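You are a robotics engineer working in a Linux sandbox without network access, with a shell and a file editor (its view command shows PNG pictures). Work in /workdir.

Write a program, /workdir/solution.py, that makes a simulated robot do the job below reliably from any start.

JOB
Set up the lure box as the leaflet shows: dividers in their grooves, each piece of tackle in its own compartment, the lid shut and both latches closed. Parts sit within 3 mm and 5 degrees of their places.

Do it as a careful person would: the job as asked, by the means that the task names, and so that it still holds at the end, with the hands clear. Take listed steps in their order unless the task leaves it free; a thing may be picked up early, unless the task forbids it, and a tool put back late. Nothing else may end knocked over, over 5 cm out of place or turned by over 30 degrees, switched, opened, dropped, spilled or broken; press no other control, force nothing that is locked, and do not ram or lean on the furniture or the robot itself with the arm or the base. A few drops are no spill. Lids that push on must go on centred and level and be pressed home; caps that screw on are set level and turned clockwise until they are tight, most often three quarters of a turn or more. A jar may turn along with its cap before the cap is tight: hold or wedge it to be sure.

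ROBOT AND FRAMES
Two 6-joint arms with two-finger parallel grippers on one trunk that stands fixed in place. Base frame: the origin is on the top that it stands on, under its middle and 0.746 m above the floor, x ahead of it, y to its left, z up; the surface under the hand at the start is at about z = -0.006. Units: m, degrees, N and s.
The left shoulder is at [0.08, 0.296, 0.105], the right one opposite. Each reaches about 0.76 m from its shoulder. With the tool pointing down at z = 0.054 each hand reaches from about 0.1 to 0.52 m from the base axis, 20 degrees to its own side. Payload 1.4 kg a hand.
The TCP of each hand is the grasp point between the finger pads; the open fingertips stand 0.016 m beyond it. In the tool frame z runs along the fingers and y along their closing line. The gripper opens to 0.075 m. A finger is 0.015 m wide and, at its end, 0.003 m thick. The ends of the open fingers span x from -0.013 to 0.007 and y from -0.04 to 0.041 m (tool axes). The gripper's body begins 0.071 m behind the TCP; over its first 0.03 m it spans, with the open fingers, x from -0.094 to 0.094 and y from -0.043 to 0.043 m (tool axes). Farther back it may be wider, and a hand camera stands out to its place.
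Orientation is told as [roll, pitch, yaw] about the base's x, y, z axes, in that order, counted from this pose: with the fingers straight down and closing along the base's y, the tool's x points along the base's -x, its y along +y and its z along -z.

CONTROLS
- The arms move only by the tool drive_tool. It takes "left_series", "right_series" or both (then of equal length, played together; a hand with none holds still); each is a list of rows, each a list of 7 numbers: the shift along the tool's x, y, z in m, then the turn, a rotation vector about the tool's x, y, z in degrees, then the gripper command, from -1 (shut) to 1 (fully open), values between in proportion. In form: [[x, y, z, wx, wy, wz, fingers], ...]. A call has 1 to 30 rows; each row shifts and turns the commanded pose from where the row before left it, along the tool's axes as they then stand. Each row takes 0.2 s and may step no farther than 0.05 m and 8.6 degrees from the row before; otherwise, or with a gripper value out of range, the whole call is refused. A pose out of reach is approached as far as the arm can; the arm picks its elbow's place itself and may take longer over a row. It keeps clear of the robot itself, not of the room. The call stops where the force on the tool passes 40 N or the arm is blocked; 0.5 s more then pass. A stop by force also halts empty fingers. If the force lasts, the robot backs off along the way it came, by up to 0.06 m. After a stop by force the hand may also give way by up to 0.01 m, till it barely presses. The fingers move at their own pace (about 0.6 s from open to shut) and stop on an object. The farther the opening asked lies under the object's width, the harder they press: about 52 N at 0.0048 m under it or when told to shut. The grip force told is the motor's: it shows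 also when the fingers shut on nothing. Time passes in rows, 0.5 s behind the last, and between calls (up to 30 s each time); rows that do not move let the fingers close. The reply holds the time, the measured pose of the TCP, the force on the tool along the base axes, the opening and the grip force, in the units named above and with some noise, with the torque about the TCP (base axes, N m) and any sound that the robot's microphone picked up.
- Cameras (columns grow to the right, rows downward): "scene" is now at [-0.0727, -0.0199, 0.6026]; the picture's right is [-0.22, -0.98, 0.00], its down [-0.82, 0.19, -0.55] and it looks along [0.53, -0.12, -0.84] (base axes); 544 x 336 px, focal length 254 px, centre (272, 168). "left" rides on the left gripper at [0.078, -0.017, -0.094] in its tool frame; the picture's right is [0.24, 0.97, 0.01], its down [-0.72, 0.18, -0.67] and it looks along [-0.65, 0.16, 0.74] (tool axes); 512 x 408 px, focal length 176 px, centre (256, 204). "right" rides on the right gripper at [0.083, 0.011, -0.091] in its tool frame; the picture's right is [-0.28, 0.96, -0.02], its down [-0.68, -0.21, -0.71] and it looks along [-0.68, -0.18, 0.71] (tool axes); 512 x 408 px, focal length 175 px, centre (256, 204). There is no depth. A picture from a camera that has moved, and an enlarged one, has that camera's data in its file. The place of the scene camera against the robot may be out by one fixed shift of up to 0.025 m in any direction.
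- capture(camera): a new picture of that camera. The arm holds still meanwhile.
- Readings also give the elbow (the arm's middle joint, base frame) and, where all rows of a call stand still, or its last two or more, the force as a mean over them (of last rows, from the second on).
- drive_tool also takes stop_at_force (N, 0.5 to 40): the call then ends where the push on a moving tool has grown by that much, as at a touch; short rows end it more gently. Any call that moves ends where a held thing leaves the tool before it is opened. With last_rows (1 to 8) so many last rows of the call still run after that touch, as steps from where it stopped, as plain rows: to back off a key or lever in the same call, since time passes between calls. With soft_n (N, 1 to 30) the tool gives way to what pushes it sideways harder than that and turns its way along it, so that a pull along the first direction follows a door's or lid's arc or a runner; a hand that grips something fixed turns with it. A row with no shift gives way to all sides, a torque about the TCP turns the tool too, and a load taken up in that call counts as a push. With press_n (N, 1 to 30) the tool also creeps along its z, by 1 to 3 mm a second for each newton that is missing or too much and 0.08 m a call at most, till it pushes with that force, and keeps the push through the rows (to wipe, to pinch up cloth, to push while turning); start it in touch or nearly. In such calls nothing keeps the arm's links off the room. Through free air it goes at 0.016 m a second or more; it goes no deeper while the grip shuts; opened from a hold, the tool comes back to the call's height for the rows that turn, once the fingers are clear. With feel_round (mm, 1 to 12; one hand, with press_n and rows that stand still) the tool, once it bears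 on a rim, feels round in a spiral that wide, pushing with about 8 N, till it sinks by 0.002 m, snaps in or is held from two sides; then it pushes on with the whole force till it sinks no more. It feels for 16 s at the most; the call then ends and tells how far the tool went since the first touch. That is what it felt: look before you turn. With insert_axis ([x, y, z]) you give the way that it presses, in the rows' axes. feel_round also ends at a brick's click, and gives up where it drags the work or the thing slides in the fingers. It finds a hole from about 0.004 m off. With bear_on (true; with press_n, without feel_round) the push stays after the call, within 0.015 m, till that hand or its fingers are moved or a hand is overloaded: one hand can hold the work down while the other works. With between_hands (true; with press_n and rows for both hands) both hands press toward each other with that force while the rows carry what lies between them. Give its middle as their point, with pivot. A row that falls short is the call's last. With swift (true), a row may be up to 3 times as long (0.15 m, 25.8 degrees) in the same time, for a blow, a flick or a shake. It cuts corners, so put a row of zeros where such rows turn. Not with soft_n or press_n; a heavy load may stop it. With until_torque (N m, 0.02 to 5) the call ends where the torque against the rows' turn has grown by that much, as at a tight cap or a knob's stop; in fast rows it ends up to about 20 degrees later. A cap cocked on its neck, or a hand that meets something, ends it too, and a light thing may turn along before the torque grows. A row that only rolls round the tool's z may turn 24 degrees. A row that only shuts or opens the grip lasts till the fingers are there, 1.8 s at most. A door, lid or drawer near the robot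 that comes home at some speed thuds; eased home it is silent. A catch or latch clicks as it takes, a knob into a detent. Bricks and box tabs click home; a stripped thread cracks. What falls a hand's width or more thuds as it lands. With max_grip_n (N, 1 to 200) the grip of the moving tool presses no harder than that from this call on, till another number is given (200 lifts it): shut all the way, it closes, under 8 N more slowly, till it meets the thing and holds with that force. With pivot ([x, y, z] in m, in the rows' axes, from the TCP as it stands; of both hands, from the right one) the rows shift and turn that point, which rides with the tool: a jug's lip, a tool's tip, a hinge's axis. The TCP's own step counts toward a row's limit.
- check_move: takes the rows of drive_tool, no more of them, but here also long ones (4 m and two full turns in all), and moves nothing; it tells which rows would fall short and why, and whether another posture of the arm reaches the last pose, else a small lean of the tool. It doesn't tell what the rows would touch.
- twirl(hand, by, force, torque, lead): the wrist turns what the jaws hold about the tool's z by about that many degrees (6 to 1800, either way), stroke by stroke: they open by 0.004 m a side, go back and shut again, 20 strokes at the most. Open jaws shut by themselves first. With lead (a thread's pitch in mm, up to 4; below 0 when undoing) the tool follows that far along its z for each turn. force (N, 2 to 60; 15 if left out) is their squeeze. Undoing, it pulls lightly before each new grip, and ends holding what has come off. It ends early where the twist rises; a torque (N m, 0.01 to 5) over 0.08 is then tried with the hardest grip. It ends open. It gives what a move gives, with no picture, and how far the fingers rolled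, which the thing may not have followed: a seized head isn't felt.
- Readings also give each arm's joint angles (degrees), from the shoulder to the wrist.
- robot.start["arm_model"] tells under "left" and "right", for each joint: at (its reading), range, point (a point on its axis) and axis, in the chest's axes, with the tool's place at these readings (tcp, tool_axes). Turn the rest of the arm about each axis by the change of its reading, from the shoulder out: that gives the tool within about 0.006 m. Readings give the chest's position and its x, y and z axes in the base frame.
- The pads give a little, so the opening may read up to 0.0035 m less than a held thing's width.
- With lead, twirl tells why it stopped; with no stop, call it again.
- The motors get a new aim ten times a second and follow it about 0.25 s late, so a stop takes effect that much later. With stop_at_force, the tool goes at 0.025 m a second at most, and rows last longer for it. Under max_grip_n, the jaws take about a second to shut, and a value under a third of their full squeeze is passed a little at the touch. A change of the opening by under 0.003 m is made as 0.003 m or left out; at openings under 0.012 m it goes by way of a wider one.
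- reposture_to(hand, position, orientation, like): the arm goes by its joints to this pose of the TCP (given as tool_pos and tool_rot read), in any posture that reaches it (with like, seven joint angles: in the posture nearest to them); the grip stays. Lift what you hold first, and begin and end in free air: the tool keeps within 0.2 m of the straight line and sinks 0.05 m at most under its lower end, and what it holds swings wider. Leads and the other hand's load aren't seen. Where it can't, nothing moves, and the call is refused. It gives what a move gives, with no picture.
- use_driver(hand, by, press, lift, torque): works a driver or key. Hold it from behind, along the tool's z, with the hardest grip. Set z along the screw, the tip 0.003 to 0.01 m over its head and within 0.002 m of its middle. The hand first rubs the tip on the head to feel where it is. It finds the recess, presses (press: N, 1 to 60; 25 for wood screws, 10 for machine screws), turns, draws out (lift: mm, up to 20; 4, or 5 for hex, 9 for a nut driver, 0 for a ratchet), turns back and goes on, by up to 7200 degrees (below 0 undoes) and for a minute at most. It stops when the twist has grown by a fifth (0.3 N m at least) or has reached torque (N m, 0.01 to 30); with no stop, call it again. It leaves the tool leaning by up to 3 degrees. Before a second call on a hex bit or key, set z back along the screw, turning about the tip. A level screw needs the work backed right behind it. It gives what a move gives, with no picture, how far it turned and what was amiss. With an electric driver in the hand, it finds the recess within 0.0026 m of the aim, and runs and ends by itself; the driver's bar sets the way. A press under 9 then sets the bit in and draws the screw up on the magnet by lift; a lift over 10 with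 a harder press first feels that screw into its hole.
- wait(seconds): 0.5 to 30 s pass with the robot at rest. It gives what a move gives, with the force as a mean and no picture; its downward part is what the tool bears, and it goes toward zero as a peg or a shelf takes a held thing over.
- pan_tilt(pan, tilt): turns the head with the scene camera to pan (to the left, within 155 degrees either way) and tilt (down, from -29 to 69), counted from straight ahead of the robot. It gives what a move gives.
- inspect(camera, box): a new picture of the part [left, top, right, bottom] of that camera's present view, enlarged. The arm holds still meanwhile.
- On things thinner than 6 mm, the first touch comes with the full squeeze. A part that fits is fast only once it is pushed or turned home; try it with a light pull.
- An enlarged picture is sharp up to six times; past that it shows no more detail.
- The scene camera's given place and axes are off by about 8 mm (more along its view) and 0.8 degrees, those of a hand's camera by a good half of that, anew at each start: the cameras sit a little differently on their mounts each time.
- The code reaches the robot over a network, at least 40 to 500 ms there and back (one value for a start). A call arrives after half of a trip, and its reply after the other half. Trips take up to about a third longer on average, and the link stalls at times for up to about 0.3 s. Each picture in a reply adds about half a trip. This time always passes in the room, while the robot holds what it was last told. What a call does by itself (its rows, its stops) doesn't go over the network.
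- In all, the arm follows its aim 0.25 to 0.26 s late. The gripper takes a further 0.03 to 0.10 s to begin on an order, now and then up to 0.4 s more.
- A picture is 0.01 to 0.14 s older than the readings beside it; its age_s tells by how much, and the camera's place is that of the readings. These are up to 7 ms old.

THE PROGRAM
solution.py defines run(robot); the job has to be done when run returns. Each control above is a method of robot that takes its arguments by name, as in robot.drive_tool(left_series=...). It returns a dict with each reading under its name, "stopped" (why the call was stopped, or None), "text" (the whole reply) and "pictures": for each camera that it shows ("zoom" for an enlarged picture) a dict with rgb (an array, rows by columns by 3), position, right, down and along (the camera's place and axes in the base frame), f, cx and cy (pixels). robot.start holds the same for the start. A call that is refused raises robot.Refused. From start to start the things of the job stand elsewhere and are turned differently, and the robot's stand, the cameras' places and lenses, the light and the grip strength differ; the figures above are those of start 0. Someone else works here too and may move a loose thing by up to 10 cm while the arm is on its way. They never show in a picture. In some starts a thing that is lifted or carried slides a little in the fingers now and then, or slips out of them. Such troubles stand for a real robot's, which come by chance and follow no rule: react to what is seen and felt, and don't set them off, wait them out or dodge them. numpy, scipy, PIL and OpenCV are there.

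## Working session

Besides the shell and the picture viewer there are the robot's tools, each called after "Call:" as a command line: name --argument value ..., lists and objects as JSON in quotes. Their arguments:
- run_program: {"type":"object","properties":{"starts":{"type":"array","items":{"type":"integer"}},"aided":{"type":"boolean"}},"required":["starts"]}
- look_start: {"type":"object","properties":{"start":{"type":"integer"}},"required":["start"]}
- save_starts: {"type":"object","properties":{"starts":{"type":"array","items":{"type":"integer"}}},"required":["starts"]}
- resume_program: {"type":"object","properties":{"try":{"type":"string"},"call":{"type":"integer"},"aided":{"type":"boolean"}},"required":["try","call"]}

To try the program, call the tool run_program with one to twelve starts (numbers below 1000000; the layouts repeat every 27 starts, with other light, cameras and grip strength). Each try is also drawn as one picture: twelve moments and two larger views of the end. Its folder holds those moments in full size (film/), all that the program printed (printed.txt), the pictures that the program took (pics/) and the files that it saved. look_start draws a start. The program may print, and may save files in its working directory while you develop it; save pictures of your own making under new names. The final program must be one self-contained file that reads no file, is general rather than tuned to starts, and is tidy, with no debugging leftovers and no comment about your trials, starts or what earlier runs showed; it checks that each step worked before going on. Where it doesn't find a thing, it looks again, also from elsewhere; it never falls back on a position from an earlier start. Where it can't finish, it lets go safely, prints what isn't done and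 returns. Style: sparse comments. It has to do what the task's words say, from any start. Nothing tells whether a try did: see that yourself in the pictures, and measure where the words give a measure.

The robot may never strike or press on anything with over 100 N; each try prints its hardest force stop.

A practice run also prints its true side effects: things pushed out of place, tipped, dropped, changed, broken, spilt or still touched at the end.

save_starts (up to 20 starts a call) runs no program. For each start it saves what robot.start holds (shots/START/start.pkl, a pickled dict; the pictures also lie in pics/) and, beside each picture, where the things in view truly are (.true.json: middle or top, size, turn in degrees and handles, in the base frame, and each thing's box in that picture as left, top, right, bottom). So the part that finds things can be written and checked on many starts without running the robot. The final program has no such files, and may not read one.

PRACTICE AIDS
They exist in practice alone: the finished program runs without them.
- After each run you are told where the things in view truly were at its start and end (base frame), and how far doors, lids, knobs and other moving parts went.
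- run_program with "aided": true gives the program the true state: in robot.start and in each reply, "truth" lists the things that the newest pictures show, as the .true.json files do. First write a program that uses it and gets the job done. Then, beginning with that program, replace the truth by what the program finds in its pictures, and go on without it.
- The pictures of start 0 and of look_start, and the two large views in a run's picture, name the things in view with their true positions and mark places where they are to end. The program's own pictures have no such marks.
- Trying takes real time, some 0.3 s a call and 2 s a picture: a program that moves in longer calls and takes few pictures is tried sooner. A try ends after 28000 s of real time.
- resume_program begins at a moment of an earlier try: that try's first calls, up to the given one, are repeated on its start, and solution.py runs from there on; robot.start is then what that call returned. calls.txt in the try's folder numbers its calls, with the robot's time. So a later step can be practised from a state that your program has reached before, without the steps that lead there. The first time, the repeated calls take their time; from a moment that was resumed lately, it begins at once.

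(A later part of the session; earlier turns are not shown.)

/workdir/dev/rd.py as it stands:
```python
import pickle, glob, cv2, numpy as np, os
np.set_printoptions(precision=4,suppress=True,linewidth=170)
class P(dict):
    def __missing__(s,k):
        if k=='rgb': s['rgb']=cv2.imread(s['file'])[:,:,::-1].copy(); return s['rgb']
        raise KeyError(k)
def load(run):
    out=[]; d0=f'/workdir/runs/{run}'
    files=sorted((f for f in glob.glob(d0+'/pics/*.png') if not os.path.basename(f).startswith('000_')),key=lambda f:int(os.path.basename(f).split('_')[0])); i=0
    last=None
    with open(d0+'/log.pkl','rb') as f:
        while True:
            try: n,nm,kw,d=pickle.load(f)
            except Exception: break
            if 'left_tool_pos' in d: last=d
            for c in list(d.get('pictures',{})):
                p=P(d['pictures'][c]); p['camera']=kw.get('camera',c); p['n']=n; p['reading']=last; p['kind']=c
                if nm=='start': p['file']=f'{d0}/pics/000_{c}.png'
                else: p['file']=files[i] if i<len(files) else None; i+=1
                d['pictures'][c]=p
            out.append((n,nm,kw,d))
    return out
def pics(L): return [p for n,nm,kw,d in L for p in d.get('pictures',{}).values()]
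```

```bash
cd /workdir; cat dev/p6_scene.py
```

```text
# ---------------------------------------------------------------- the things of the job

GROOVES = [(k * PITCH, -ROW) for k in (-2, -1, 0, 1)] + [(k * PITCH, ROW) for k in (-1, 1)]
SLOT_SHAPE = Shape(corners(block(pose([0, 0, RACK[2]]), [-0.0022, -RACK[1], -0.0001], [0.0022, RACK[1], 0])))
RACK_PARTS = [(Shape(corners(block(pose(), RACK * [-1, -1, 0], RACK)), 'wood'), pose())] + [(SLOT_SHAPE, pose([x, 0, 0])) for x in SLOTS]


def lid_frame(B, angle):
    return B @ pose([0, 0.087, BOX[2]], rx(-angle))


def lid_block(B, angle):
    return block(lid_frame(B, angle), [-BOX[0], -LID, -0.001], [BOX[0], 0, 0.005])


def tab_block(B, angle):
    return block(lid_frame(B, angle), [-0.03, -0.184, -0.001], [0.03, 0, 0.005])


def latch_frame(B, x, angle):
    return B @ pose([x, -0.088, 0.022], rx(angle))


def rack_mask(view, T, stretch=1.0):
    return view.paint(np.zeros_like(view.hidden), corners(block(T, RACK * [-stretch, -1, 0], RACK * [stretch, 1, 1])))


def disc(radius, bottom, top, tint=None, n=40, at=pose(), side=(UP, -2)):
    return Shape(apply(at, np.vstack([ring(radius, bottom, n), ring(radius, top, n)])), tint, side)


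class Part:
    """A thing to grip. It is at T on the table, at seat in the box or at slot in the rack; place is the seat it is to have.

    It is gripped at the height grip with the force squeeze; where it is alike, it may be let go in any of its yaws.
    The fingers open wider than it by slack on the table and by play in the box.
    An outline counts as its own from the quality fair on, and beyond doubt from good on.
    """

    T, seat, slot, place, done, looks = None, None, None, None, False, 0
    squeeze, slack, play, leans, shifts, alike, fair, good, failed = 15, 0.014, 0.007, (0,), (0,), True, 0.25, 0.35, ()


class Divider(Part):
    name, width, slack, grip, squeeze, yaws = 'divider', 0.003, 0.02, 0.028, 200, (90, 270)
    points = np.vstack([lattice([-0.0015, 0.0015], [-0.0395, 0.0395], [0.004, 0.035]),
                        lattice([-0.0006, 0.0006], [-0.0375, 0.0375], [0, 0.039])])
    shapes, racked_shape = [Shape(points, 'light')], Shape(points)
    balls = np.c_[lattice([0], np.linspace(-0.036, 0.036, 7), [0.003, 0.02, 0.036]), np.full(21, 0.003)]

    def __init__(self, x):
        self.slot, self.measured = pose([x, 0, SLOT_FLOOR]), False

    def solid(self, T):
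        return block(T, DIVIDER * [-1, -1, 0], DIVIDER)


class Round(Part):
    yaws, turns, anchor = range(0, 360, 15), 1, (0, 0)

    def __init__(self, name, colour, x, radius, level):
        self.name, self.mark, self.level, self.place = name, colour, level, pose([x, -ROW, FLOOR])
        self.balls = np.vstack([np.c_[ring(self.width / 2 - 0.008, z, 8), np.full(8, 0.008)] for z in (0.008, self.height - 0.008)])
        self.score = round_score(colour, radius, level)

    def solid(self, T):
        return drum(T, self.width / 2, 0, self.height)


class Bobber(Round):
    width, height, grip, leans, rests = 0.031, 0.034, 0.0145, (0, -20, 20), (42, 74, 107)

    def __init__(self, colour, x):
        super().__init__(colour + ' bobber', colour, x, 0.015, 0.015)
        rings = [ring(0.0154 * np.cos(a), self.grip + 0.0154 * np.sin(a), 32) for a in rad(np.arange(-64, 90, 12))]
        self.ball, self.button = Shape(np.vstack(rings)), disc(0.003, 0.0296, 0.0341, n=42)
        self.shapes = [Shape(np.vstack(rings[4:]), colour), self.ball, Shape(self.button.points[::3])]

    def off_colour(self, view, T, screens):
        """The share of what shows of it at T that is white where it should be coloured, or the other way round."""
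        N, centre, eye = unit(np.random.default_rng(0).normal(size=(4000, 3))), apply(T, self.grip * UP), view.T[:3, 3]
        P, facing = centre + 0.0154 * N, N @ unit(eye - centre)
        weight = facing * (facing > 0.3) * ~behind(P, eye, screens) * view.shows(view.project(P))
        white, coloured = (gather([view], name, P[None])[0] for name in ('pale', self.mark))
        return weight @ np.where(N @ T[:3, 2] > -0.28, white, coloured) / (weight.sum() + 10)


class Tub(Round):
    width, height, grip = 0.032, 0.028, 0.021

    def __init__(self, name, colour, x):
        super().__init__(name + ' tub', colour, x, 0.016, 0.025)
        self.shapes = [disc(0.016, 0.0205, 0.0277, colour)]


class Spool(Round):
    width, height, grip = 0.056, 0.018, 0.011

    def __init__(self, x):
        super().__init__('leader spool', 'pink', x, 0.0215, 0.018)
        self.shapes = [disc(0.0215, 0.0179, 0.018, 'pink'), disc(0.028, 0.016, 0.018)]


class Bait(Part):
    width, height, grip, level, yaws, turns, alike = 0.019, 0.018, 0.009, 0.01, (0, 180), 16, False
    leans, shifts, rests, fair, good = (0, -15, 15, -23, 23), (0, -0.014, 0.014), (-48, -98, -155, 128, 90), 0.17, 0.3
    profile = np.array([[-30.7, -29.5, -25, -19.5, -14.4, -5, 5, 15, 25.4, 31.6, 33],
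                        [0.9, 3.8, 5.9, 7.9, 8.9, 9.7, 9.2, 7.8, 5.2, 2.5, 1.4],
                        [2.4, 6.9, 9, 9, 9, 9, 9, 9, 9, 7.1, 3.4]]).T / 1000
    points = np.vstack([np.c_[np.full(20, x), ring(1, 0, 20)[:, :2] * radii + [0, 0.009]] for x, *radii in profile])
    lip = Shape(apply(pose([-0.0265, -0.0055, 0.009], rz(220)),
                      np.vstack([lattice([x], [-0.0006, 0.0006], [-z, z]) for x, z in ((0, 0.0054), (0.0123, 0.0083))])), None, ([0, -1, 0], -0.6))
    eyes = [disc(radius, 0, 0.0001, tint, n, pose([-0.0226, 0.0028, 0.009 + 0.008 * s], rx(-23 * s) @ ry(-10 * s)), ([0, 0.47, 0.88 * s], 0.25))
            for radius, tint, n in ((0.0015, 'dark', 16), (0.0028, None, 12)) for s in (1, -1)]
    eyelets = [disc(0.0021, 0.009, 0.0091, None, 10, pose([x, y, 0]), ([0, np.sign(y), 0], -0.5))
               for x, y in ((-0.0335, 0), (0.0354, 0), (-0.0029, -0.0113))]
    balls = beads([-0.028, 0, 0.009, 0.009], [0.026, 0, 0.009, 0.009], 5)

    def __init__(self, colour, x):
        self.name, self.place, self.score = colour + ' crankbait', pose([x + 0.0022, ROW + 0.0005, FLOOR]), bait_score(colour)
        if colour == 'white':
            self.mark, self.anchor, body = 'red', (-0.024, 0), [Shape(self.points), Shape(self.points[:100], 'warm')]
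        else:
            self.mark, self.anchor, body = colour, (0, 0), [Shape(self.points, 'cool' if colour == 'blue' else 'warm')]
        self.shapes = body + [self.lip] + self.eyes + self.eyelets

    def solid(self, T):
        return block(T, [-0.037, -0.013, 0], [0.035, 0.01, self.height], 0.008)


class Handle(Part):
    """A place where the box or the rack is gripped to slide it."""

    yaws, squeeze, play, alike = (0, 180), 200, 0.018, False

    def __init__(self, name, width, grip, seat=None, slot=None):
        self.name, self.width, self.grip, self.seat, self.slot = name, width, grip, seat, slot


def fence(*points):
    """Balls along the lines through these points."""
    return np.vstack([beads([*a, 0.003], [*b, 0.003], int(norm(np.subtract(a, b)) / 0.015) + 2) for a, b in zip(points, points[1:])])


HANDLES = {'rack': [Handle('rack', 2 * RACK[1], 0.01, slot=pose([x, 0, 0])) for x in (0, -0.034, 0.034, -0.068, 0.068, -0.09, 0.09)],
           'box': [Handle('box', WALL, 0.041, seat=pose([x, y, 0], rz(a)))
                   for x, y, a in [(x, 0, 0) for x in (-0.022, 0.022, -0.066, 0.066, -0.11, 0.11)] +
                   [(x, y, 90) for x in (-0.1335, 0.1335) for y in (-0.03, 0.03)]]}
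OUTLINES = {'rack': fence(*[(0.1 * i, 0.045 * j, 0.01) for i, j in ((1, 1), (1, -1), (-1, -1), (-1, 1), (1, 1))]),
            'box': np.vstack([fence((0, -0.085, 0.02), (0.057, -0.115, 0.02), (0.093, -0.115, 0.02), (0.133, -0.085, 0.02),
                                    (0.133, 0.087, 0.02), (0, 0.087, 0.02)) * [side, 1, 1, 1] for side in (1, -1)] +
                             [fence((0.133, 0.09, 0.045), (0.133, 0.2, 0.177), (-0.133, 0.2, 0.177), (-0.133, 0.09, 0.045))])}


def tackle_list():
    """The tackle in the leaflet's order."""
    return [Bobber('red', -0.1105), Tub('split shot', 'blue', -0.066), Bobber('yellow', -0.022), Tub('swivel', 'purple', 0.022),
            Spool(0.0885), Bait('orange', -2 * PITCH), Bait('blue', 0), Bait('white', 2 * PITCH)]


class Scene:
    """Where everything is."""
    avoided = []  #D

    def __init__(self, rig):
        self.rig, self.tackle, self.dividers = rig, tackle_list(), [Divider(x) for x in SLOTS]
        self.lid, self.latches, self.rack, self.furniture = LID_OPEN, {x: LATCH_OPEN for x in LATCHES}, None, []
        self.supposed_box, self.avoided = None, []

    @property
    def B(self):
        return self.rig.known.box() if self.supposed_box is None else self.supposed_box

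    @property
    def z(self):
        return self.B[2, 3]

    @property
    def bands(self):
        return box_bands if self.lid else shut_box_bands

    @property
    def racked(self):
        return [d for d in self.dividers if d.slot is not None]

    def where(self, thing):
        if thing.slot is not None:
            return None if self.rack is None else self.rack @ thing.slot
        return thing.T if thing.seat is None else self.B @ thing.seat

    def pose_of(self, body):
        return self.B if body == 'box' else self.rack

    def supposing(self, body, T):
        """The scene as it would be with the 'box' or the 'rack' at T."""
        scene = copy.copy(self)
        scene.supposed_box, scene.rack = (T, self.rack) if body == 'box' else (self.supposed_box, T)
        return scene

    def blocks(self, skip=()):
        B, (x, y, z) = self.B, BOX
        out = self.furniture + [block(B, [-x, c - WALL / 2, 0], [x, c + WALL / 2, z]) for c in (WALL / 2 - y, 0, y - WALL / 2)]
        out += [block(B, [c - WALL / 2, -y, 0], [c + WALL / 2, y, z]) for c in (WALL / 2 - x, x - WALL / 2)]
        if 'ribs' not in skip:
            out += [block(B, [k * PITCH - 0.0036, a, 0], [k * PITCH + 0.0036, b, 0.043]) for k in range(-2, 3)
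                    for a, b in ((-y, -0.079), (-0.0045, 0.0045), (0.079, y))]
        if 'lid' not in skip:
            out += [lid_block(B, self.lid), tab_block(B, self.lid)]
        out += [block(latch_frame(B, c, angle), [-0.018, -0.008, -0.003], [0.018, 0.007, 0.031])
                for c, angle in self.latches.items() if c not in skip]
        if self.rack is not None and 'rack' not in skip:
            out.append(block(self.rack, RACK * [-1, -1, 0], RACK))
        return out + [t.solid(self.where(t)) for t in self.dividers + self.tackle if t not in skip and self.where(t) is not None]

    def space(self, arm, width, load=None, skip=(), dip=0.0, planning=False):
        """The arm's free space. For planning, the other arm counts as parked."""
        others = [around(part) for part in arm.other.parts(arm.other.parked if planning else None)]
        return Space(arm, self.blocks(skip) + others, self.z, width, load, dip)

    def open_to(self, P, margin=0.0, also=()):
        return Solids(self.furniture + FRAME + list(also)).distances(P).min(0) > margin

    def in_box(self, T):
        return (np.abs(inv(self.B) @ T)[:2, 3] < BOX[:2]).all()

    def on_rack(self, T, margin=0.0):
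        return self.rack is not None and (np.abs(inv(self.rack) @ T)[:2, 3] < RACK[:2] + margin).all()

    def mask(self, view, also=()):
        """The view with the box, the furniture and these solids hidden."""
        latches = [block(latch_frame(self.B, x, a), [-0.02, -0.009, -0.004], [0.02, 0.008, 0.033]) for x, a in self.latches.items()]
        view.veil = lid_block(self.B, self.lid)
        return view.without(self.furniture + latches + [block(self.B, BOX * [-1, -1, 0], BOX)] + list(also))

    def screens(self, views, T, skip):
        """The solids that may stand between the cameras and a thing at T."""
        blocks = self.blocks(['lid', 'ribs', *skip]) + FRAME
        sight = np.vstack([np.linspace(T[:3, 3], view.T[:3, 3], 20) for view in views])
        return list(itertools.compress(blocks, Solids(blocks).distances(sight).min(1) < 0.06))

    def find_box(self, views, centre, reach):
        """The box's rough pose. A short search also allows for the tackle in it and for a shut lid."""
        look, least = ('green', 0.75) if reach > 0.3 else ('dusky', 0.5)
        starts = seeds(views, look, self.z + 0.025, lambda P: norm(P - centre, axis=1) < reach, 150)
        T, score = spot(views, box_score(look), starts, self.z, 16, 0.13, spread=0.02)
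        log('rough box', score)
        return T if score > least else None

    def find_furniture(self, views):
        def near(P):
            return norm(P - self.B[:3, 3], axis=1) < 0.75

        self.furniture = []
        wall, score = spot(views, wall_score, seeds(views, 'olive', self.z, near, 200), self.z, 24, 0.5, spread=0.03)
        if score > 0.1 and (apply(inv(wall), [self.B[:3, 3], *ARM_BASE.values()])[:, 1] < -0.05).all():
            self.furniture.append(block(wall, [-2, 0, 0], [2, 1, 2]))
        starts = seeds(views, 'busy', self.z + 0.044, lambda P: near(P) & self.open_to(P), 900)
        leaflet, score = spot(views, leaflet_score, starts, self.z, 18, 0.2, (-0.106, 0.026), 0.015)
        if score > 0.55:
            wide, high = LEAFLET_SIZE
            self.furniture += [block(leaflet @ LEAFLET, [-wide - 0.005, -0.003, 0], [wide + 0.005, 0.01, high + 0.005]),
                               block(leaflet, [-wide, 0.09, 0], [wide, 0.2, 0.15])]
        return score > 0.55

    def find_rack(self, views, centre, reach):
        """Looks for the block with the dividers. Returns whether it was found."""
        views = [self.mask(view) for view in views]
        starts = seeds(views, 'slats', self.z + 0.03, lambda P: norm(P - centre, axis=1) < reach, 600)
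        fits = [(None, 0.8)]
        while len(starts) and len(fits) < 4:
            T, _ = spot(views, rack_score, starts, self.z, 12, 0.1, spread=0.015)
            starts = starts[norm(starts - T[:3, 3], axis=1) > 0.14]
            close = apply(T, lattice(np.linspace(-0.03, 0.03, 21), [-0.01, 0, 0.01], [0]))
            fits.append(spot(views, slots_score, close, self.z, 60, 0.08, spread=0.003))
        T, _ = best_fit(fits)
        if T is None:
            return False
        if self.rack is not None and T[:3, 0] @ self.rack[:3, 0] < 0:
            T = T @ pose(R=rz(180))
        return self.sight_rack(views, T) and self.sight_rack(views, self.rack)

    def wood_overlap(self, view, T):
        """How well the wood in the view agrees with the block at T."""
        seen, wood = (rack_mask(view, T, 1.7) > 0) & (view.hidden == 0), layer(view, 'wood')
        bare = rack_mask(view, T) > view.without([d.solid(T @ d.slot) for d in self.racked]).hidden
        return (bare * wood)[seen].sum() / (np.maximum(bare, wood)[seen].sum() + 1)

    def sight_rack(self, views, guess=None):
        """Measures the block, and how the dividers stand in its slots. It is easily taken to be some slots off."""
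        def wood_on(T):
            return layer(views[0], 'wood')[rack_mask(views[0], T) > views[0].hidden].sum() + 20

        fits, start = [], self.rack if guess is None else guess
        starts = [start @ pose([x, 0, 0]) for x in np.r_[-0.004, 0.004, np.linspace(-0.136, 0.136, 33)]]
        most = max(map(wood_on, starts))
        for T in starts[:2] + [T for T in starts[2:] if wood_on(T) > 0.7 * most]:
            T, quality = match(views, RACK_PARTS, T, [0.004, 0.006, 0, 0, 0, 0.03], [d.solid(T @ d.slot) for d in self.racked])
            if not any(self.in_box(pose(p)) for p in corners(block(T, 0.005 - RACK, RACK - 0.005))):
                anew = guess is not None or abs((inv(start) @ T)[0, 3]) > 0.016
                fits.append((min(quality, 0.65) + 0.5 * (self.wood_overlap(views[0], T) + wood_on(T) / most) - 0.05 * anew, quality, T, anew))
        _, quality, T, anew = max(fits, key=lambda fit: fit[0], default=(0, 0, start, False))
        log('rack', T[:3, 3], yaw_of(T), quality, anew, 2 * (_ - quality + 0.05 * anew) - 1, len(fits))
        if quality < 0.27 + 0.03 * anew:
            return False
        self.rack = T
        if anew:
            for d, seen in zip(self.racked, sorted((Divider(x) for x in SLOTS), key=lambda d: -self.sight_slot(d, views))):
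                d.slot, d.measured = seen.slot, seen.measured
        else:
            for d in self.racked:
                self.sight_slot(d, views)
        return True

    def sight_slot(self, d, views):
        before, pivot = self.where(d), 0.006 * UP
        slant = max(abs(unit(apply(inv(before), view.T[:3, 3]))[0]) for view in views)
        if d.measured and not 0.15 < slant < 0.6:
            return 1.0
        screens = self.screens(views, before, [other for other in self.racked if abs(other.slot[0, 3] - d.slot[0, 3]) < 0.01])
        starts = itertools.product([0] if d.measured else [0, -0.016, 0.016], [-4, 4])
        T, quality = best_fit(match(views, [(d.racked_shape, pose())], before @ pose(pivot + [0, y, 0], ry(lean)) @ pose(-pivot),
                                    [0.0005, 0.006, 0.0005, 0, 0.05, 0.006], screens, pivot) for y, lean in starts)
        if quality > d.fair:
            d.slot, d.measured = d.slot @ pose([0, (inv(before) @ T)[1, 3], 0]), slant > 0.15
        return quality

    def find_tackle(self, thing, views, centre, reach, least=0.0):
        """Looks for one piece of tackle on the table. Returns whether it was found."""
        others = [t.solid(t.T) for t in self.tackle if t is not thing and t.T is not None]
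        views = [self.mask(view, others) for view in views]
        starts = seeds(views, thing.mark, self.z + thing.level, lambda P: norm(P - centre, axis=1) < reach)
        fits = [(None, 0.0)]
        while len(fits) < 4 and fits[-1][1] < thing.good:
            T, score = spot(views, thing.score, starts, self.z, thing.turns, 0.03, thing.anchor, 0.004)
            if score < (0.15 if isinstance(thing, Bobber) and views[0].camera != 'scene' else 0.5):
                break
            starts = starts[norm(starts - apply(T, [*thing.anchor, thing.level]), axis=1) > 0.015]
            ray = gap(shifted(T, thing.level * UP), views[0].T)[:3]
            raised = shifted(T, ray * RACK[2] / ray[2])
            fits.append(self.fit_lying(thing, views, raised if self.on_rack(raised) and self.on_rack(T, 0.4 * thing.width) else T))
            log('found', thing.name, fits[-1][0][:3, 3], yaw_of(fits[-1][0]), score, fits[-1][1])
        T, quality = best_fit(fits)
        if quality < max(least, thing.fair):
            return False
        thing.T = T
        return True

    def find_in_box(self, thing, view):
        """The likeliest pose of a piece of tackle in the box."""
        others = [t.solid(self.where(t)) for t in self.tackle if t is not thing and t.seat is not None]
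        starts = seeds([view.without(others)], thing.mark, self.z + FLOOR + thing.level,
                       lambda P: (np.abs(apply(inv(self.B), P)) < BOX - 0.008).all(1), 12)
        guesses = [pose(p, self.B[:3, :3] @ rz(yaw)) @ pose(-np.r_[thing.anchor, 0])
                   for p in starts for yaw in range(0, 360, 360 if thing.alike else 30)]
        return best_fit(self.fit_lying(thing, [view], T) for T in [self.B @ thing.place] + guesses)[0]

    def fit_lying(self, thing, views, T):
        """Fits a piece of tackle that lies near T, either way round. A bobber or a bait may be seen to have rolled."""
        middle, sigma = thing.grip * UP, [0.003, 0.0035, 0.0002, 0, 0, 0.1 * (not thing.alike)]
        ground = FLOOR if self.in_box(T) else RACK[2] * self.on_rack(T)
        level = pose([*apply(T, middle)[:2], self.z + ground], rz(yaw_of(self.B if T[2, 2] < 0.9999 and thing.alike else T)))
        fits = [self.outline(thing, views, level @ pose(R=rz(turn)), sigma) for turn in (0, 180)[:2 - thing.alike]]
        if isinstance(thing, Bobber) and norm(gap(T, views[0].T)[:3]) < 0.36:
            return self.fit_tipped(thing, views, fits[0][0], T[:3, :3]) or fits[0]
        if isinstance(thing, Bait) and best_fit(fits)[1] < 0.31:
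            return self.fit_rolled(thing, views, level, best_fit(fits)[1]) or best_fit(fits)
        return best_fit(fits)

    def fit_rolled(self, bait, views, T, flat_quality):
        """Fits a bait near T that has rolled off its flank, else returns None.

        On the table it is told as lying flat; in the box, as rolled by what a hand can undo in one go.
        """
        middle = bait.grip * UP
        S, quality = best_fit(self.outline(bait, views, T @ pose(middle, rz(turn) @ rx(roll)) @ pose(-middle), [0.003, 0.002, 0.002, 0, 0.05, 0.05])
                              for turn in (0, 180) for roll in bait.rests)
        log('keeled', quality, flat_quality, deg(np.arctan2(S[2, 1], S[2, 2])))
        if quality < max(0.33, flat_quality + 0.12):
            return None
        centre = views[0].on_level(views[0].project(apply(S, middle)), T[2, 3] + bait.grip)
        return pose(centre, rz(yaw_of(S)) @ rx(-36 * self.in_box(T))) @ pose(-middle), quality

    def fit_tipped(self, bobber, views, T, before):
        """Fits a bobber near T that does not stand upright, else returns None. A glint on it may look like its button.

        One that lies on its side is told as tipped only by what a hand can undo in one go.
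        """
        screens, middle, stood = self.screens(views, T, [bobber]), bobber.grip * UP, before[2, 2] > 0.92
        ray = unit(apply(T, middle) - views[0].T[:3, 3])

        def off_colour(S):
            return bobber.off_colour(views[0], S, screens + [lid_block(self.B, self.lid + a) for a in (-3, 3)])

        def signs(S):
            button = match(views, [(bobber.button, pose())], S, [0.0003, 0.0003, 0, 0, 0, 0], screens)[1]
            return 0.3 * (button or -0.3) - 2 * off_colour(S)

        def fit(R, doubt, odds):
            S, quality = self.outline(bobber, views, pose(centre, R) @ pose(-middle), [0.001] * 3 + [doubt, doubt, 0])
            return S, quality, quality + signs(S) + odds - 0.15 * (S[:3, 2] @ ray < -0.93 and S[2, 2] < 0.92)

        if stood and signs(T) > 0.06:
            return None
        centre = apply(best_fit(match(views, [(bobber.ball, pose())], shifted(T, d), [0.002] * 3 + [0] * 3, screens)
                                for d in [-0.01 * ray, 0 * ray, 0.01 * ray, *ring(0.009, 0, 7)])[0], middle)
        turns = sorted((rz(a) @ ry(tip) @ rz(-a) for tip in bobber.rests for a in range(0, 360, 20)),
                       key=lambda R: off_colour(pose(centre, R) @ pose(-middle)))
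        fits = [fit(R, 0.1, 0) for R in turns[:16]] + [fit(before, 0.05, 0.1)]
        upright = fit(np.eye(3), 0.015, 0.15 * stood)
        T, quality, rating = max([upright] + [found for found in fits if found[0][2, 2] < 0.87], key=lambda found: found[2])
        log('rolled', quality, max([f[2] for f in fits if f[0][2, 2] < 0.87] + [-1]) - upright[2], signs(T), deg(np.arccos(T[2, 2])))
        if T is upright[0] or quality < bobber.good:
            return None
        excess = max(np.arccos(T[2, 2]) - rad(75), 0)
        return pose(apply(T, middle), rot(excess * unit(np.cross(T[:3, 2], UP))) @ T[:3, :3]) @ pose(-middle), quality

    def fit_held(self, thing, views, T, pads):
        """Fits a thing that is held near T. It may have slid or turned between the pads."""
        spin, fingers = pose(), []
        if isinstance(thing, Divider):
            sigma = [0.0006, 0.0025, 0.0025, 0.025, 0.012, 0.01]
            # Its near end shows in front of the fingers.
            views[0].hidden[:], fingers = 0, [block(pads @ pose(-PAD), [-0.008, -0.03, -0.09], [0.01, 0.03, 0.019])]
        elif isinstance(thing, Bait):
            sigma = [0.002, 0.002, 0.0015, 0, 0.05, 0.05]
        else:
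            sigma, spin = [0.0025, 0.0015, 0.0018, 0, 0, 0], pose(R=rz(yaw_of(inv(T) @ pads)))

        def fit(slip, doubt, odds):
            S, quality = self.outline(thing, views, pads @ slip @ inv(pads) @ T @ spin, doubt, fingers)
            return quality - odds - 18 * norm(apply(S, thing.grip * UP) - apply(T, thing.grip * UP)), S @ inv(spin), quality

        plain, others = fit(pose(), sigma, 0), []
        if plain[2] < 0.46:
            others += [fit(pose(p), sigma, 0.02) for p in lattice(np.linspace(-0.012, 0.012, 5), [0], [-0.007, 0, 0.007])]
        if plain[2] < 0.4 and not isinstance(thing, (Divider, Bobber)):
            others += [fit(pose(R=ry(a)), sigma + 0.05 * np.eye(6)[4], 0.05 + abs(a) / 1000) for a in (-36, -24, -12, 12, 24, 36)]
        return max([plain] + [other for other in others if other[2] > 0.22 + thing.good / 2], key=lambda found: found[0])[1:]

    def fit_depth(self, thing, view, T, quality):
        """At a flat angle, a thing's size tells its distance better than the table's height does."""
        ray = unit(apply(T, thing.grip * UP) - view.T[:3, 3])
        fits = [self.outline(thing, [view], shifted(T, s * ray), [0.003, 0.003, 0.002, 0, 0, 0])
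                for s in np.linspace(-0.024, 0.024, 7) if ray[2] > -0.63 and thing.alike]
        return best_fit([(T, quality + 0.05)] + fits)[0]

    def outline(self, thing, views, T, sigma, screens=()):
        parts = [(shape, pose()) for shape in thing.shapes]
        return match(views, parts, T, sigma, [*self.screens(views, T, [thing]), *screens], thing.grip * UP)

    def refresh(self, view, but=None):
        """Notes the tackle that has been moved, as far as this view tells."""
        def score(thing):
            return thing.score(lambda name, points, unseen=0.0: gather([view], name, apply(thing.T, points)[None], unseen))[0]

        for thing in self.tackle:
            if thing is not but and thing.T is not None and score(thing) < 0.4:
                before, middle = thing.T, apply(thing.T, thing.grip * UP)
                if self.find_tackle(thing, [view], middle, 0.13):
                    whole = view.inside(view.project(corners(thing.solid(thing.T)))).all()
                    log('refresh', thing.name, whole, score(thing), norm(apply(thing.T, thing.grip * UP) - middle))
                    if not whole or score(thing) < 0.33 or norm(apply(thing.T, thing.grip * UP) - middle) < 0.015:
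                        thing.T = before

    def free_spots(self, view, reserved=()):
        """Bare places on the table, each with its distance to the nearest thing."""
        P = lattice(np.arange(0.1, 0.6, 0.02), np.arange(-0.7, 0.4, 0.02), [self.z])
        patch = np.vstack([ring(0.02, 0, 6), ring(0.04, 0), ring(0.055, 0, 24)])
        bare = gather([self.mask(view)], 'plain', P[:, None] + patch).min(1) > 0.3
        box = block(self.B, BOX * [-1, -1, 0], BOX + [0, 0.11, 0])
        room = Solids(self.blocks() + FRAME + self.avoided + [box, *reserved]).distances(P).min(0)
        return P[bare & (room > 0.05)], room[bare & (room > 0.05)]

    def sight_latch(self, x, view):
        """Measures a latch's angle by its orange outline."""
        orange, scores = (layer(view, 'orange') - 0.4) * (view.hidden == 0), []
        for angle in range(int(LATCH_OPEN) + 1):
            mask, T = np.zeros_like(view.hidden), latch_frame(self.B, x, angle)
            for lo, hi in (([-0.018, -0.0035, 0.002], [0.018, -0.0005, 0.03]), ([-0.018, -0.009, 0.0275], [0.018, 0.0065, 0.031])):
                view.paint(mask, corners(block(T, lo, hi)))
            scores.append(orange[mask > 0].sum() / (np.count_nonzero(mask) + 50))
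        log('latch', x, np.argmax(scores), max(scores))
        if max(scores) > 0.1:
            self.latches[x] = float(np.argmax(scores))
        return max(scores) > 0.1
```

```bash
cd /workdir; cat dev/v.py; ls runs/059_start472/ runs/059_start472/pics | head -40; sed -n 1,36p runs/059_start472/out.txt | cut -c1-150; cat dev/p5_find.py
```

```text
"""v.py run call... : the pictures of these calls"""
import sys
from rd import *
import os
if os.path.exists('/tmp/a.png'): os.remove('/tmp/a.png')
def sheet(ims,w=480,h=380,per=3):
    out=[]
    for im in ims:
        k=min(w/im.shape[1],h/im.shape[0]); im=cv2.resize(im,None,fx=k,fy=k,interpolation=cv2.INTER_AREA); out.append(cv2.copyMakeBorder(im,0,h+1-im.shape[0],0,w+1-im.shape[1],0))
    out+=[out[0]*0]*(-len(out)%per if len(out)>per else 0)
    cv2.imwrite('/tmp/a.png',np.vstack([np.hstack(out[i:i+per]) for i in range(0,len(out),per)]))
if __name__=='__main__':
    ims=[]
    for a in sys.argv[1:]:
        if '_' in a: P={p['n']:p for p in pics(load(a))}; continue
        a=str(min(P,key=lambda n:abs(n-int(a)-.1))); im=cv2.imread(P[int(a)]['file']); im=(255*(im/255)**.75).astype('u1'); cv2.putText(im,a,(5,20),0,.6,(255,0,255),2); ims.append(im)
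    sheet(ims)
runs/059_start472/:
calls.txt
film
film.png
log.pkl
out.txt
pics
printed.txt
solution.py

runs/059_start472/pics:
000_left.json
000_left.png
000_right.json
000_right.png
000_scene.json
000_scene.png
005_scene.json
005_scene.png
007_scene.json
007_scene.png
009_scene.json
009_scene.png
011_scene.json
011_scene.png
013_scene.json
013_scene.png
014_zoom.json
014_zoom.png
015_zoom.json
015_zoom.png
016_zoom.json
016_zoom.png
017_zoom.json
017_zoom.png
018_zoom.json
018_zoom.png
019_zoom.json
019_zoom.png
020_zoom.json
0 0 == raise the arms
2 9 == find the box and the parts
4 11 rough box 0.687
6 13 rough box 0.700
8 16 rough box 0.683
10 19 rough box 0.835
12 21 rough box 0.596
31 40 go right [-69. -29. 117.  71.   6. -27.] 2 None
34 45 go right [-59.  20.  79.  78. -12.  95.] 2 None
38 54 go right [ -8.  10. 104.  66.  50. -87.] 2 None
42 64 go right [-76.  -8. 125.  30. -47.  78.] 16 None
45 72 go right [-14.  -9. 124.  65.  16.  -5.] 15 None
48 76 go right [-52.  12.  94.  75.  15. -79.] 2 None
51 79 go right [ -65.   -3.  113.   45.   -2. -109.] 2 None
54 86 go right [-70.   2.  98.  47. -16.  99.] 2 None
56 86 cal [0.465 0.562 0.615 0.545 0.474 0.526 0.445 0.639]
56 86 cal [0.615 0.544 0.474 0.526 0.447 0.639 0.465 0.561]
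56 86 cal [0.475 0.528 0.445 0.639 0.465 0.561 0.615 0.544]
56 86 cal [0.446 0.639 0.46  0.561 0.615 0.545 0.474 0.527]
56 86 found orange crankbait [ 0.305 -0.391 -0.003] -166.832 0.958 0.403
56 86 found yellow bobber [ 0.164 -0.746 -0.003] 0.000 0.568 0.908
56 86 found white crankbait [ 0.221 -0.248 -0.003] 117.135 0.947 0.382
56 86 rack [-0.134 -0.679 -0.003] -22.233 -0.005 True 0.266 5
60 95 found split shot tub [ 0.086 -0.486 -0.003] 0.000 0.668 0.314
60 95 found split shot tub [ 0.086 -0.486 -0.003] 0.000 0.668 0.313
60 95 found split shot tub [ 0.086 -0.486 -0.003] 0.000 0.668 0.313
61 100 go right [-125.    0.   65.   75.    0.    0.] 2 None
65 102 found leader spool [ 0.23  -0.805 -0.003] 0.000 0.946 0.643
65 102 rack [ 0.038 -0.829 -0.003] -113.750 0.486 True 0.303 18
65 102 rack [ 0.038 -0.829 -0.003] -113.832 0.394 True 0.203 18
71 114 found swivel tub [ 0.166 -0.384 -0.003] 0.000 0.912 0.721
76 124 go right [-29.   0. 101.  56.  14. -57.] 2 None
81 124 found red bobber [ 0.409 -0.738 -0.003] 0.000 0.987 0.499
81 124 keeled 0.350 0.166 -47.983
81 124 found blue crankbait [ 0.348 -0.837 -0.003] -74.581 0.613 0.350
83 128 == fit divider 1

# ---------------------------------------------------------------- colours

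HUES = {'red': (2, 16), 'orange': (24, 19), 'yellow': (50, 12), 'blue': (217, 19), 'purple': (269, 23), 'pink': (332, 22)}
SHADES = {'cool': [-1, 0, 1], 'warm': [1, -0.5, -0.5], 'dark': [-0.33, -0.33, -0.33]}


def ramp(x, a, b):
    return np.clip((x - a) / (b - a), 0, 1)


def table_colour(view):
    """The colour of the table top: that of the lighter, plain and pale parts of the picture."""
    rgb, grey = view.rgb[::3, ::3], cv2.blur(cv2.cvtColor(view.rgb, cv2.COLOR_RGB2GRAY), (3, 3))[::3, ::3]
    uv = np.dstack(np.meshgrid(np.arange(0, view.size[0], 3), np.arange(0, view.size[1], 3)))
    plain = ndimage.maximum_filter(grey, 3) < 1.12 * ndimage.minimum_filter(grey, 3) + 3
    good = plain & (view.hidden[::3, ::3] == 0) & (rgb.min(2) > 0.6 * rgb.max(2)) & (view.rays(uv)[..., 2] < -0.4)
    good = good if good.sum() > 30 else np.ones_like(good)
    return np.median(rgb[good & (grey >= 0.65 * np.percentile(grey[good], 90))], axis=0) + 1


def layer(view, name):
    """How much each pixel has the named colour or look, mostly from 0 to 1. The table counts as white."""
    if name not in view.layers:
        view.layers[name] = np.float32(new_layer(view, name))
    return view.layers[name]


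def new_layer(view, name):
    if name == 'hsv':
        return cv2.cvtColor(np.float32((cv2.GaussianBlur(view.rgb, (0, 0), 0.7) + 3) / view.white), cv2.COLOR_RGB2HSV)
    if name == 'logs':
        return np.log(cv2.GaussianBlur(view.rgb, (0, 0), 0.6) + 40)
    if name in SHADES:
        return np.log(cv2.GaussianBlur(view.rgb, (0, 0), 0.7) + 10) @ SHADES[name]
    hue, saturation, light = cv2.split(layer(view, 'hsv'))

    def near(middle, width):
        return ramp(np.abs(wrap(hue - middle)), 1.4 * width, 0.7 * width)

    if name in HUES:
        if view.veil is not None:
            saturation = saturation * (1 + view.paint(np.zeros_like(view.hidden), corners(view.veil)) / 400)
        return near(*HUES[name]) * ramp(saturation, *((0.15, 0.4) if 180 < HUES[name][0] < 300 else (0.28, 0.55))) * ramp(light, 0.12, 0.3)
    if name == 'green':
        return near(155, 35) * ramp(saturation, 0.07, 0.14) * ramp(saturation, 0.55, 0.4) * ramp(light, 0.95, 0.7)
    if name == 'dusky':
        return near(150, 45) * ramp(saturation, 0.015, 0.04) * ramp(saturation, 0.55, 0.4) * ramp(light, 0.85, 0.7)
    if name == 'olive':
        return near(80, 28) * ramp(saturation, 0.2, 0.35)
    if name == 'wood':
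        return near(30, 18) * ramp(saturation, 0.1, 0.2) * ramp(saturation, 0.65, 0.52)
    if name == 'pale':
        return ramp(saturation, 0.25, 0.16) * ramp(light, 0.35, 0.5)
    if name == 'light':
        return np.log(np.clip(light, 0.2, 2))
    if name == 'busy':
        rough = cv2.morphologyEx(cv2.GaussianBlur(layer(view, 'light'), (0, 0), view.f / 600), cv2.MORPH_GRADIENT,
                                 np.ones((int(view.f / 120) * 2 + 1,) * 2))
        return ramp(rough, 0.12, 0.25)
    if name == 'plain':
        return layer(view, 'pale') * (1 - layer(view, 'busy'))
    if name == 'slats':
        shaded = near(70, 25) * ramp(saturation, 0.42, 0.33) * ramp(light, 0.2, 0.3)
        return layer(view, 'busy') * np.max([layer(view, 'pale'), layer(view, 'wood'), shaded], axis=0)
    if name == 'ridge':
        ridge = layer(view, 'light') - cv2.GaussianBlur(layer(view, 'light'), (0, 0), view.f / 250)
        return np.tanh(8 * ridge) - layer(view, 'wood')
    raise KeyError(name)


# ---------------------------------------------------------------- searching with marks

def lattice(xs, ys, zs):
    return np.stack(np.meshgrid(xs, ys, zs, indexing='ij'), -1).reshape(-1, 3).astype(float)


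def ring(radius, z, n=12):
    a = np.arange(n) * 2 * np.pi / n
    return np.c_[radius * np.cos(a), radius * np.sin(a), np.full(n, z)]


def gather(views, name, P, unseen=0.0):
    """A layer's mean value at points of the scene over the views that show them."""
    total, count = np.zeros(P.shape[:-1]), np.zeros(P.shape[:-1])
    for view in views:
        uv = np.clip(view.project(P), -9, 9999)
        seen = view.shows(uv)
        total += sample(layer(view, name), uv) * seen
        count += seen
    return np.where(count > 0, total / np.maximum(count, 1), unseen)


def seeds(views, name, z, allowed, most=500):
    """Points at the height z where the views have this look."""
    P = np.vstack([view.on_level(np.argwhere((layer(view, name) > 0.5) & (view.hidden == 0))[:, ::-1], z) for view in views])
    P = P[allowed(P)]
    for cell in (0.003, 0.006, 0.012, 0.024, 0.048):
        P = P[np.unique(np.round(P[:, :2] / cell) @ [1, 1e4], return_index=True)[1]]
        if len(P) <= most:
            break
    return P


def spot(views, score, starts, z, turns, size, anchor=(0, 0), spread=0.01):
    """The pose on the table z that scores best, and its score.

    score(read) rates many poses at once; read(layer, points, unseen) gives the layer at points of the thing.
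    The search begins with the thing's anchor at each of the starts, in so many turns.
    """
    rng = np.random.default_rng(0)

    def placed(X, points):
        c, s = np.cos(X[:, 2:]), np.sin(X[:, 2:])
        x, y = points[:, 0] - anchor[0], points[:, 1] - anchor[1]
        return np.dstack([X[:, :1] + c * x - s * y, X[:, 1:2] + s * x + c * y, 0 * c + z + points[:, 2]])

    def rate(X):
        return score(lambda name, points, unseen=0.0: gather(views, name, placed(X, points), unseen))

    if not len(starts):
        return None, -1.0
    X = np.repeat(np.asarray(starts, float), turns, axis=0)
    X[:, 2] = (np.arange(len(X)) + np.repeat(rng.random(len(starts)), turns)) * 2 * np.pi / turns * (turns > 1)
    step = np.array([spread, spread, min(np.pi / turns, 2 * spread / size) * (turns > 1)])
    for keep in (60, 40, 25, 15, 10, 6, 4, 3, 1):
        values = np.concatenate([rate(part) for part in np.array_split(X, len(X) // 1000 + 1)])
        best = X[np.argsort(-values)[:keep]]
        X = np.vstack([best, best[np.arange(360) % len(best)] + rng.normal(size=(360, 3)) * step])
        step *= 0.68
    return pose(placed(best, np.zeros((1, 3)))[0, 0], rz(deg(best[0, 2]))), values.max()


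def box_score(look):
    """A dark green oblong with two orange latches at its front."""
    def score(read):
        inside = lattice(np.linspace(-0.128, 0.128, 7), np.linspace(-0.078, 0.078, 5), [0.003, 0.043])
        outside = np.vstack([lattice([-0.16, 0.16], [-0.06, 0, 0.06], [0.02]), lattice([-0.12, -0.04, 0.04, 0.12], [-0.11, 0.11], [0.02])])
        latches = lattice([-0.085, -0.065, 0.065, 0.085], [-0.098, -0.11], [0.028])
        return read(look, inside, 0.35).mean(1) - 0.6 * read(look, outside, 0.1).mean(1) + 0.4 * read('orange', latches, 0.3).mean(1)
    return score


def wall_score(read):
    along = np.linspace(-0.8, 0.8, 40)
    return (read('olive', lattice(along, [0.012, 0.05], [0])) * read('pale', lattice(along, [-0.012, -0.05], [0]))).mean(1)


LEAFLET = pose(R=rx(-31.3))
LEAFLET_SIZE = (0.218, 0.302)
LEAFLET_PANELS = np.array([[-106, 51, 50, 29, 100], [103, 49, 52, 33, 100], [-160, 207, 22, 14, 100], [48, 210, 50, 24, 55],
                           [-56, 141, 43, 25, 45], [49, 141, 43, 25, 40], [-160, 118, 22, 13, 50], [-57, 207, 22, 13, 50],
                           [152, 208, 22, 13, 50], [-65, 287, 142, 9, 50]]) / 1000


def leaflet_score(read):
    """The likeness to a white card with the leaflet's dark panels."""
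    P = lattice(np.linspace(-0.228, 0.228, 24), [0], np.linspace(0.007, 0.311, 17))
    x, z, wide, high, dark = LEAFLET_PANELS.T
    shade = ((abs(P[:, :1] - x) < wide) & (abs(P[:, 2:] - z) < high)) @ dark + 0.04 * (abs(P[:, ::2]) > LEAFLET_SIZE).any(1)
    light = read('light', apply(LEAFLET, P), np.nan)
    seen = np.isfinite(light)
    count = seen.sum(1, keepdims=True) + 1e-6
    light = (np.nan_to_num(light) - np.nansum(light, 1, keepdims=True) / count) * seen
    return -unit(light) @ unit(shade - shade.mean())


RACK = np.array([0.1, 0.03, 0.018])
SLOTS = (np.arange(6) - 2.5) * 0.034
DIVIDER = np.array([0.0015, 0.0395, 0.039])
SLOT_FLOOR = 0.006


def rack_score(read):
    """A patch of pale slats and wood on the plain table."""
    inside = lattice(np.linspace(-0.09, 0.09, 10), [-0.03, -0.01, 0.01, 0.03], [0.015, 0.04])
    outside = np.vstack([lattice([-0.15, 0.15], [-0.03, 0, 0.03], [0.02]), lattice(SLOTS, [-0.075, 0.075], [0.02])])
    return (read('slats', inside, 0.3).mean(1) + 0.6 * read('plain', outside, 0.6).mean(1) +
            np.minimum(read('wood', inside).mean(1), 0.15) - 0.6)


def slots_score(read):
    """The light top edges of six dividers."""
    top = SLOT_FLOOR + DIVIDER[2]
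    edges = read('ridge', lattice(SLOTS, np.linspace(-0.034, 0.034, 7), [top - 0.001]))
    beyond = read('ridge', lattice(SLOTS, [-0.046, 0.046], [top - 0.001]))
    ends, past = (read('wood', lattice([-x, x], [-0.02, 0, 0.02], [RACK[2]]), 0.3) for x in (0.094, 0.125))
    return edges.mean(1) - 0.3 * beyond.mean(1) + 0.5 * (ends - past).mean(1) + rack_score(read)


def round_score(colour, radius, z):
    def score(read):
        inside = np.vstack([ring(0.8 * radius, z), ring(0.4 * radius, z, 5)])
        around_it = ring(1.5 * radius + 0.004, z, 16)
        return (read(colour, inside, 0.3).mean(1) - 3 * read(colour, around_it).mean(1) -
                0.4 * (1 - read('pale', ring(radius + 0.028, 0.01), 0.8).mean(1)))
    return score


def bait_score(colour):
    def score(read):
        flanks = np.vstack([lattice([-0.02, -0.007, 0.007, 0.02], [-0.02, 0.02], [0.009]), lattice([-0.041, 0.041], [0], [0.009])])
        bare = 0.4 * (1 - read('pale', flanks * [1.4, 1.7, 1], 0.8).mean(1))
        if colour != 'white':
            body = np.vstack([lattice(np.linspace(-0.028, 0.028, 9), [0], [0.01]), lattice([-0.012, 0, 0.012], [-0.006, 0.006], [0.01])])
            return read(colour, body, 0.3).mean(1) - 1.5 * read(colour, flanks).mean(1) - bare
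        head = read('red', lattice([-0.026, -0.021], [-0.004, 0, 0.004], [0.01]), 0.2).mean(1)
        along = np.linspace(-0.011, 0.021, 5)
        body, sides = lattice(along, [-0.002, 0.002], [0.012]), lattice(along, [-0.013, 0.013], [0.006])
        relief = np.clip(read('light', body) - read('light', sides), -0.3, 0.3).mean(1)
        return head * (0.3 + 0.4 * read('pale', body, 0.5).mean(1) + 1.5 * relief) - 3 * read('red', np.vstack([flanks, sides, body[4:]])).mean(1) - bare
    return score
```

```bash
cd /workdir/dev; python3 v.py 059_start472 0 13 60 65 81 381
```

```text
(no output)
```

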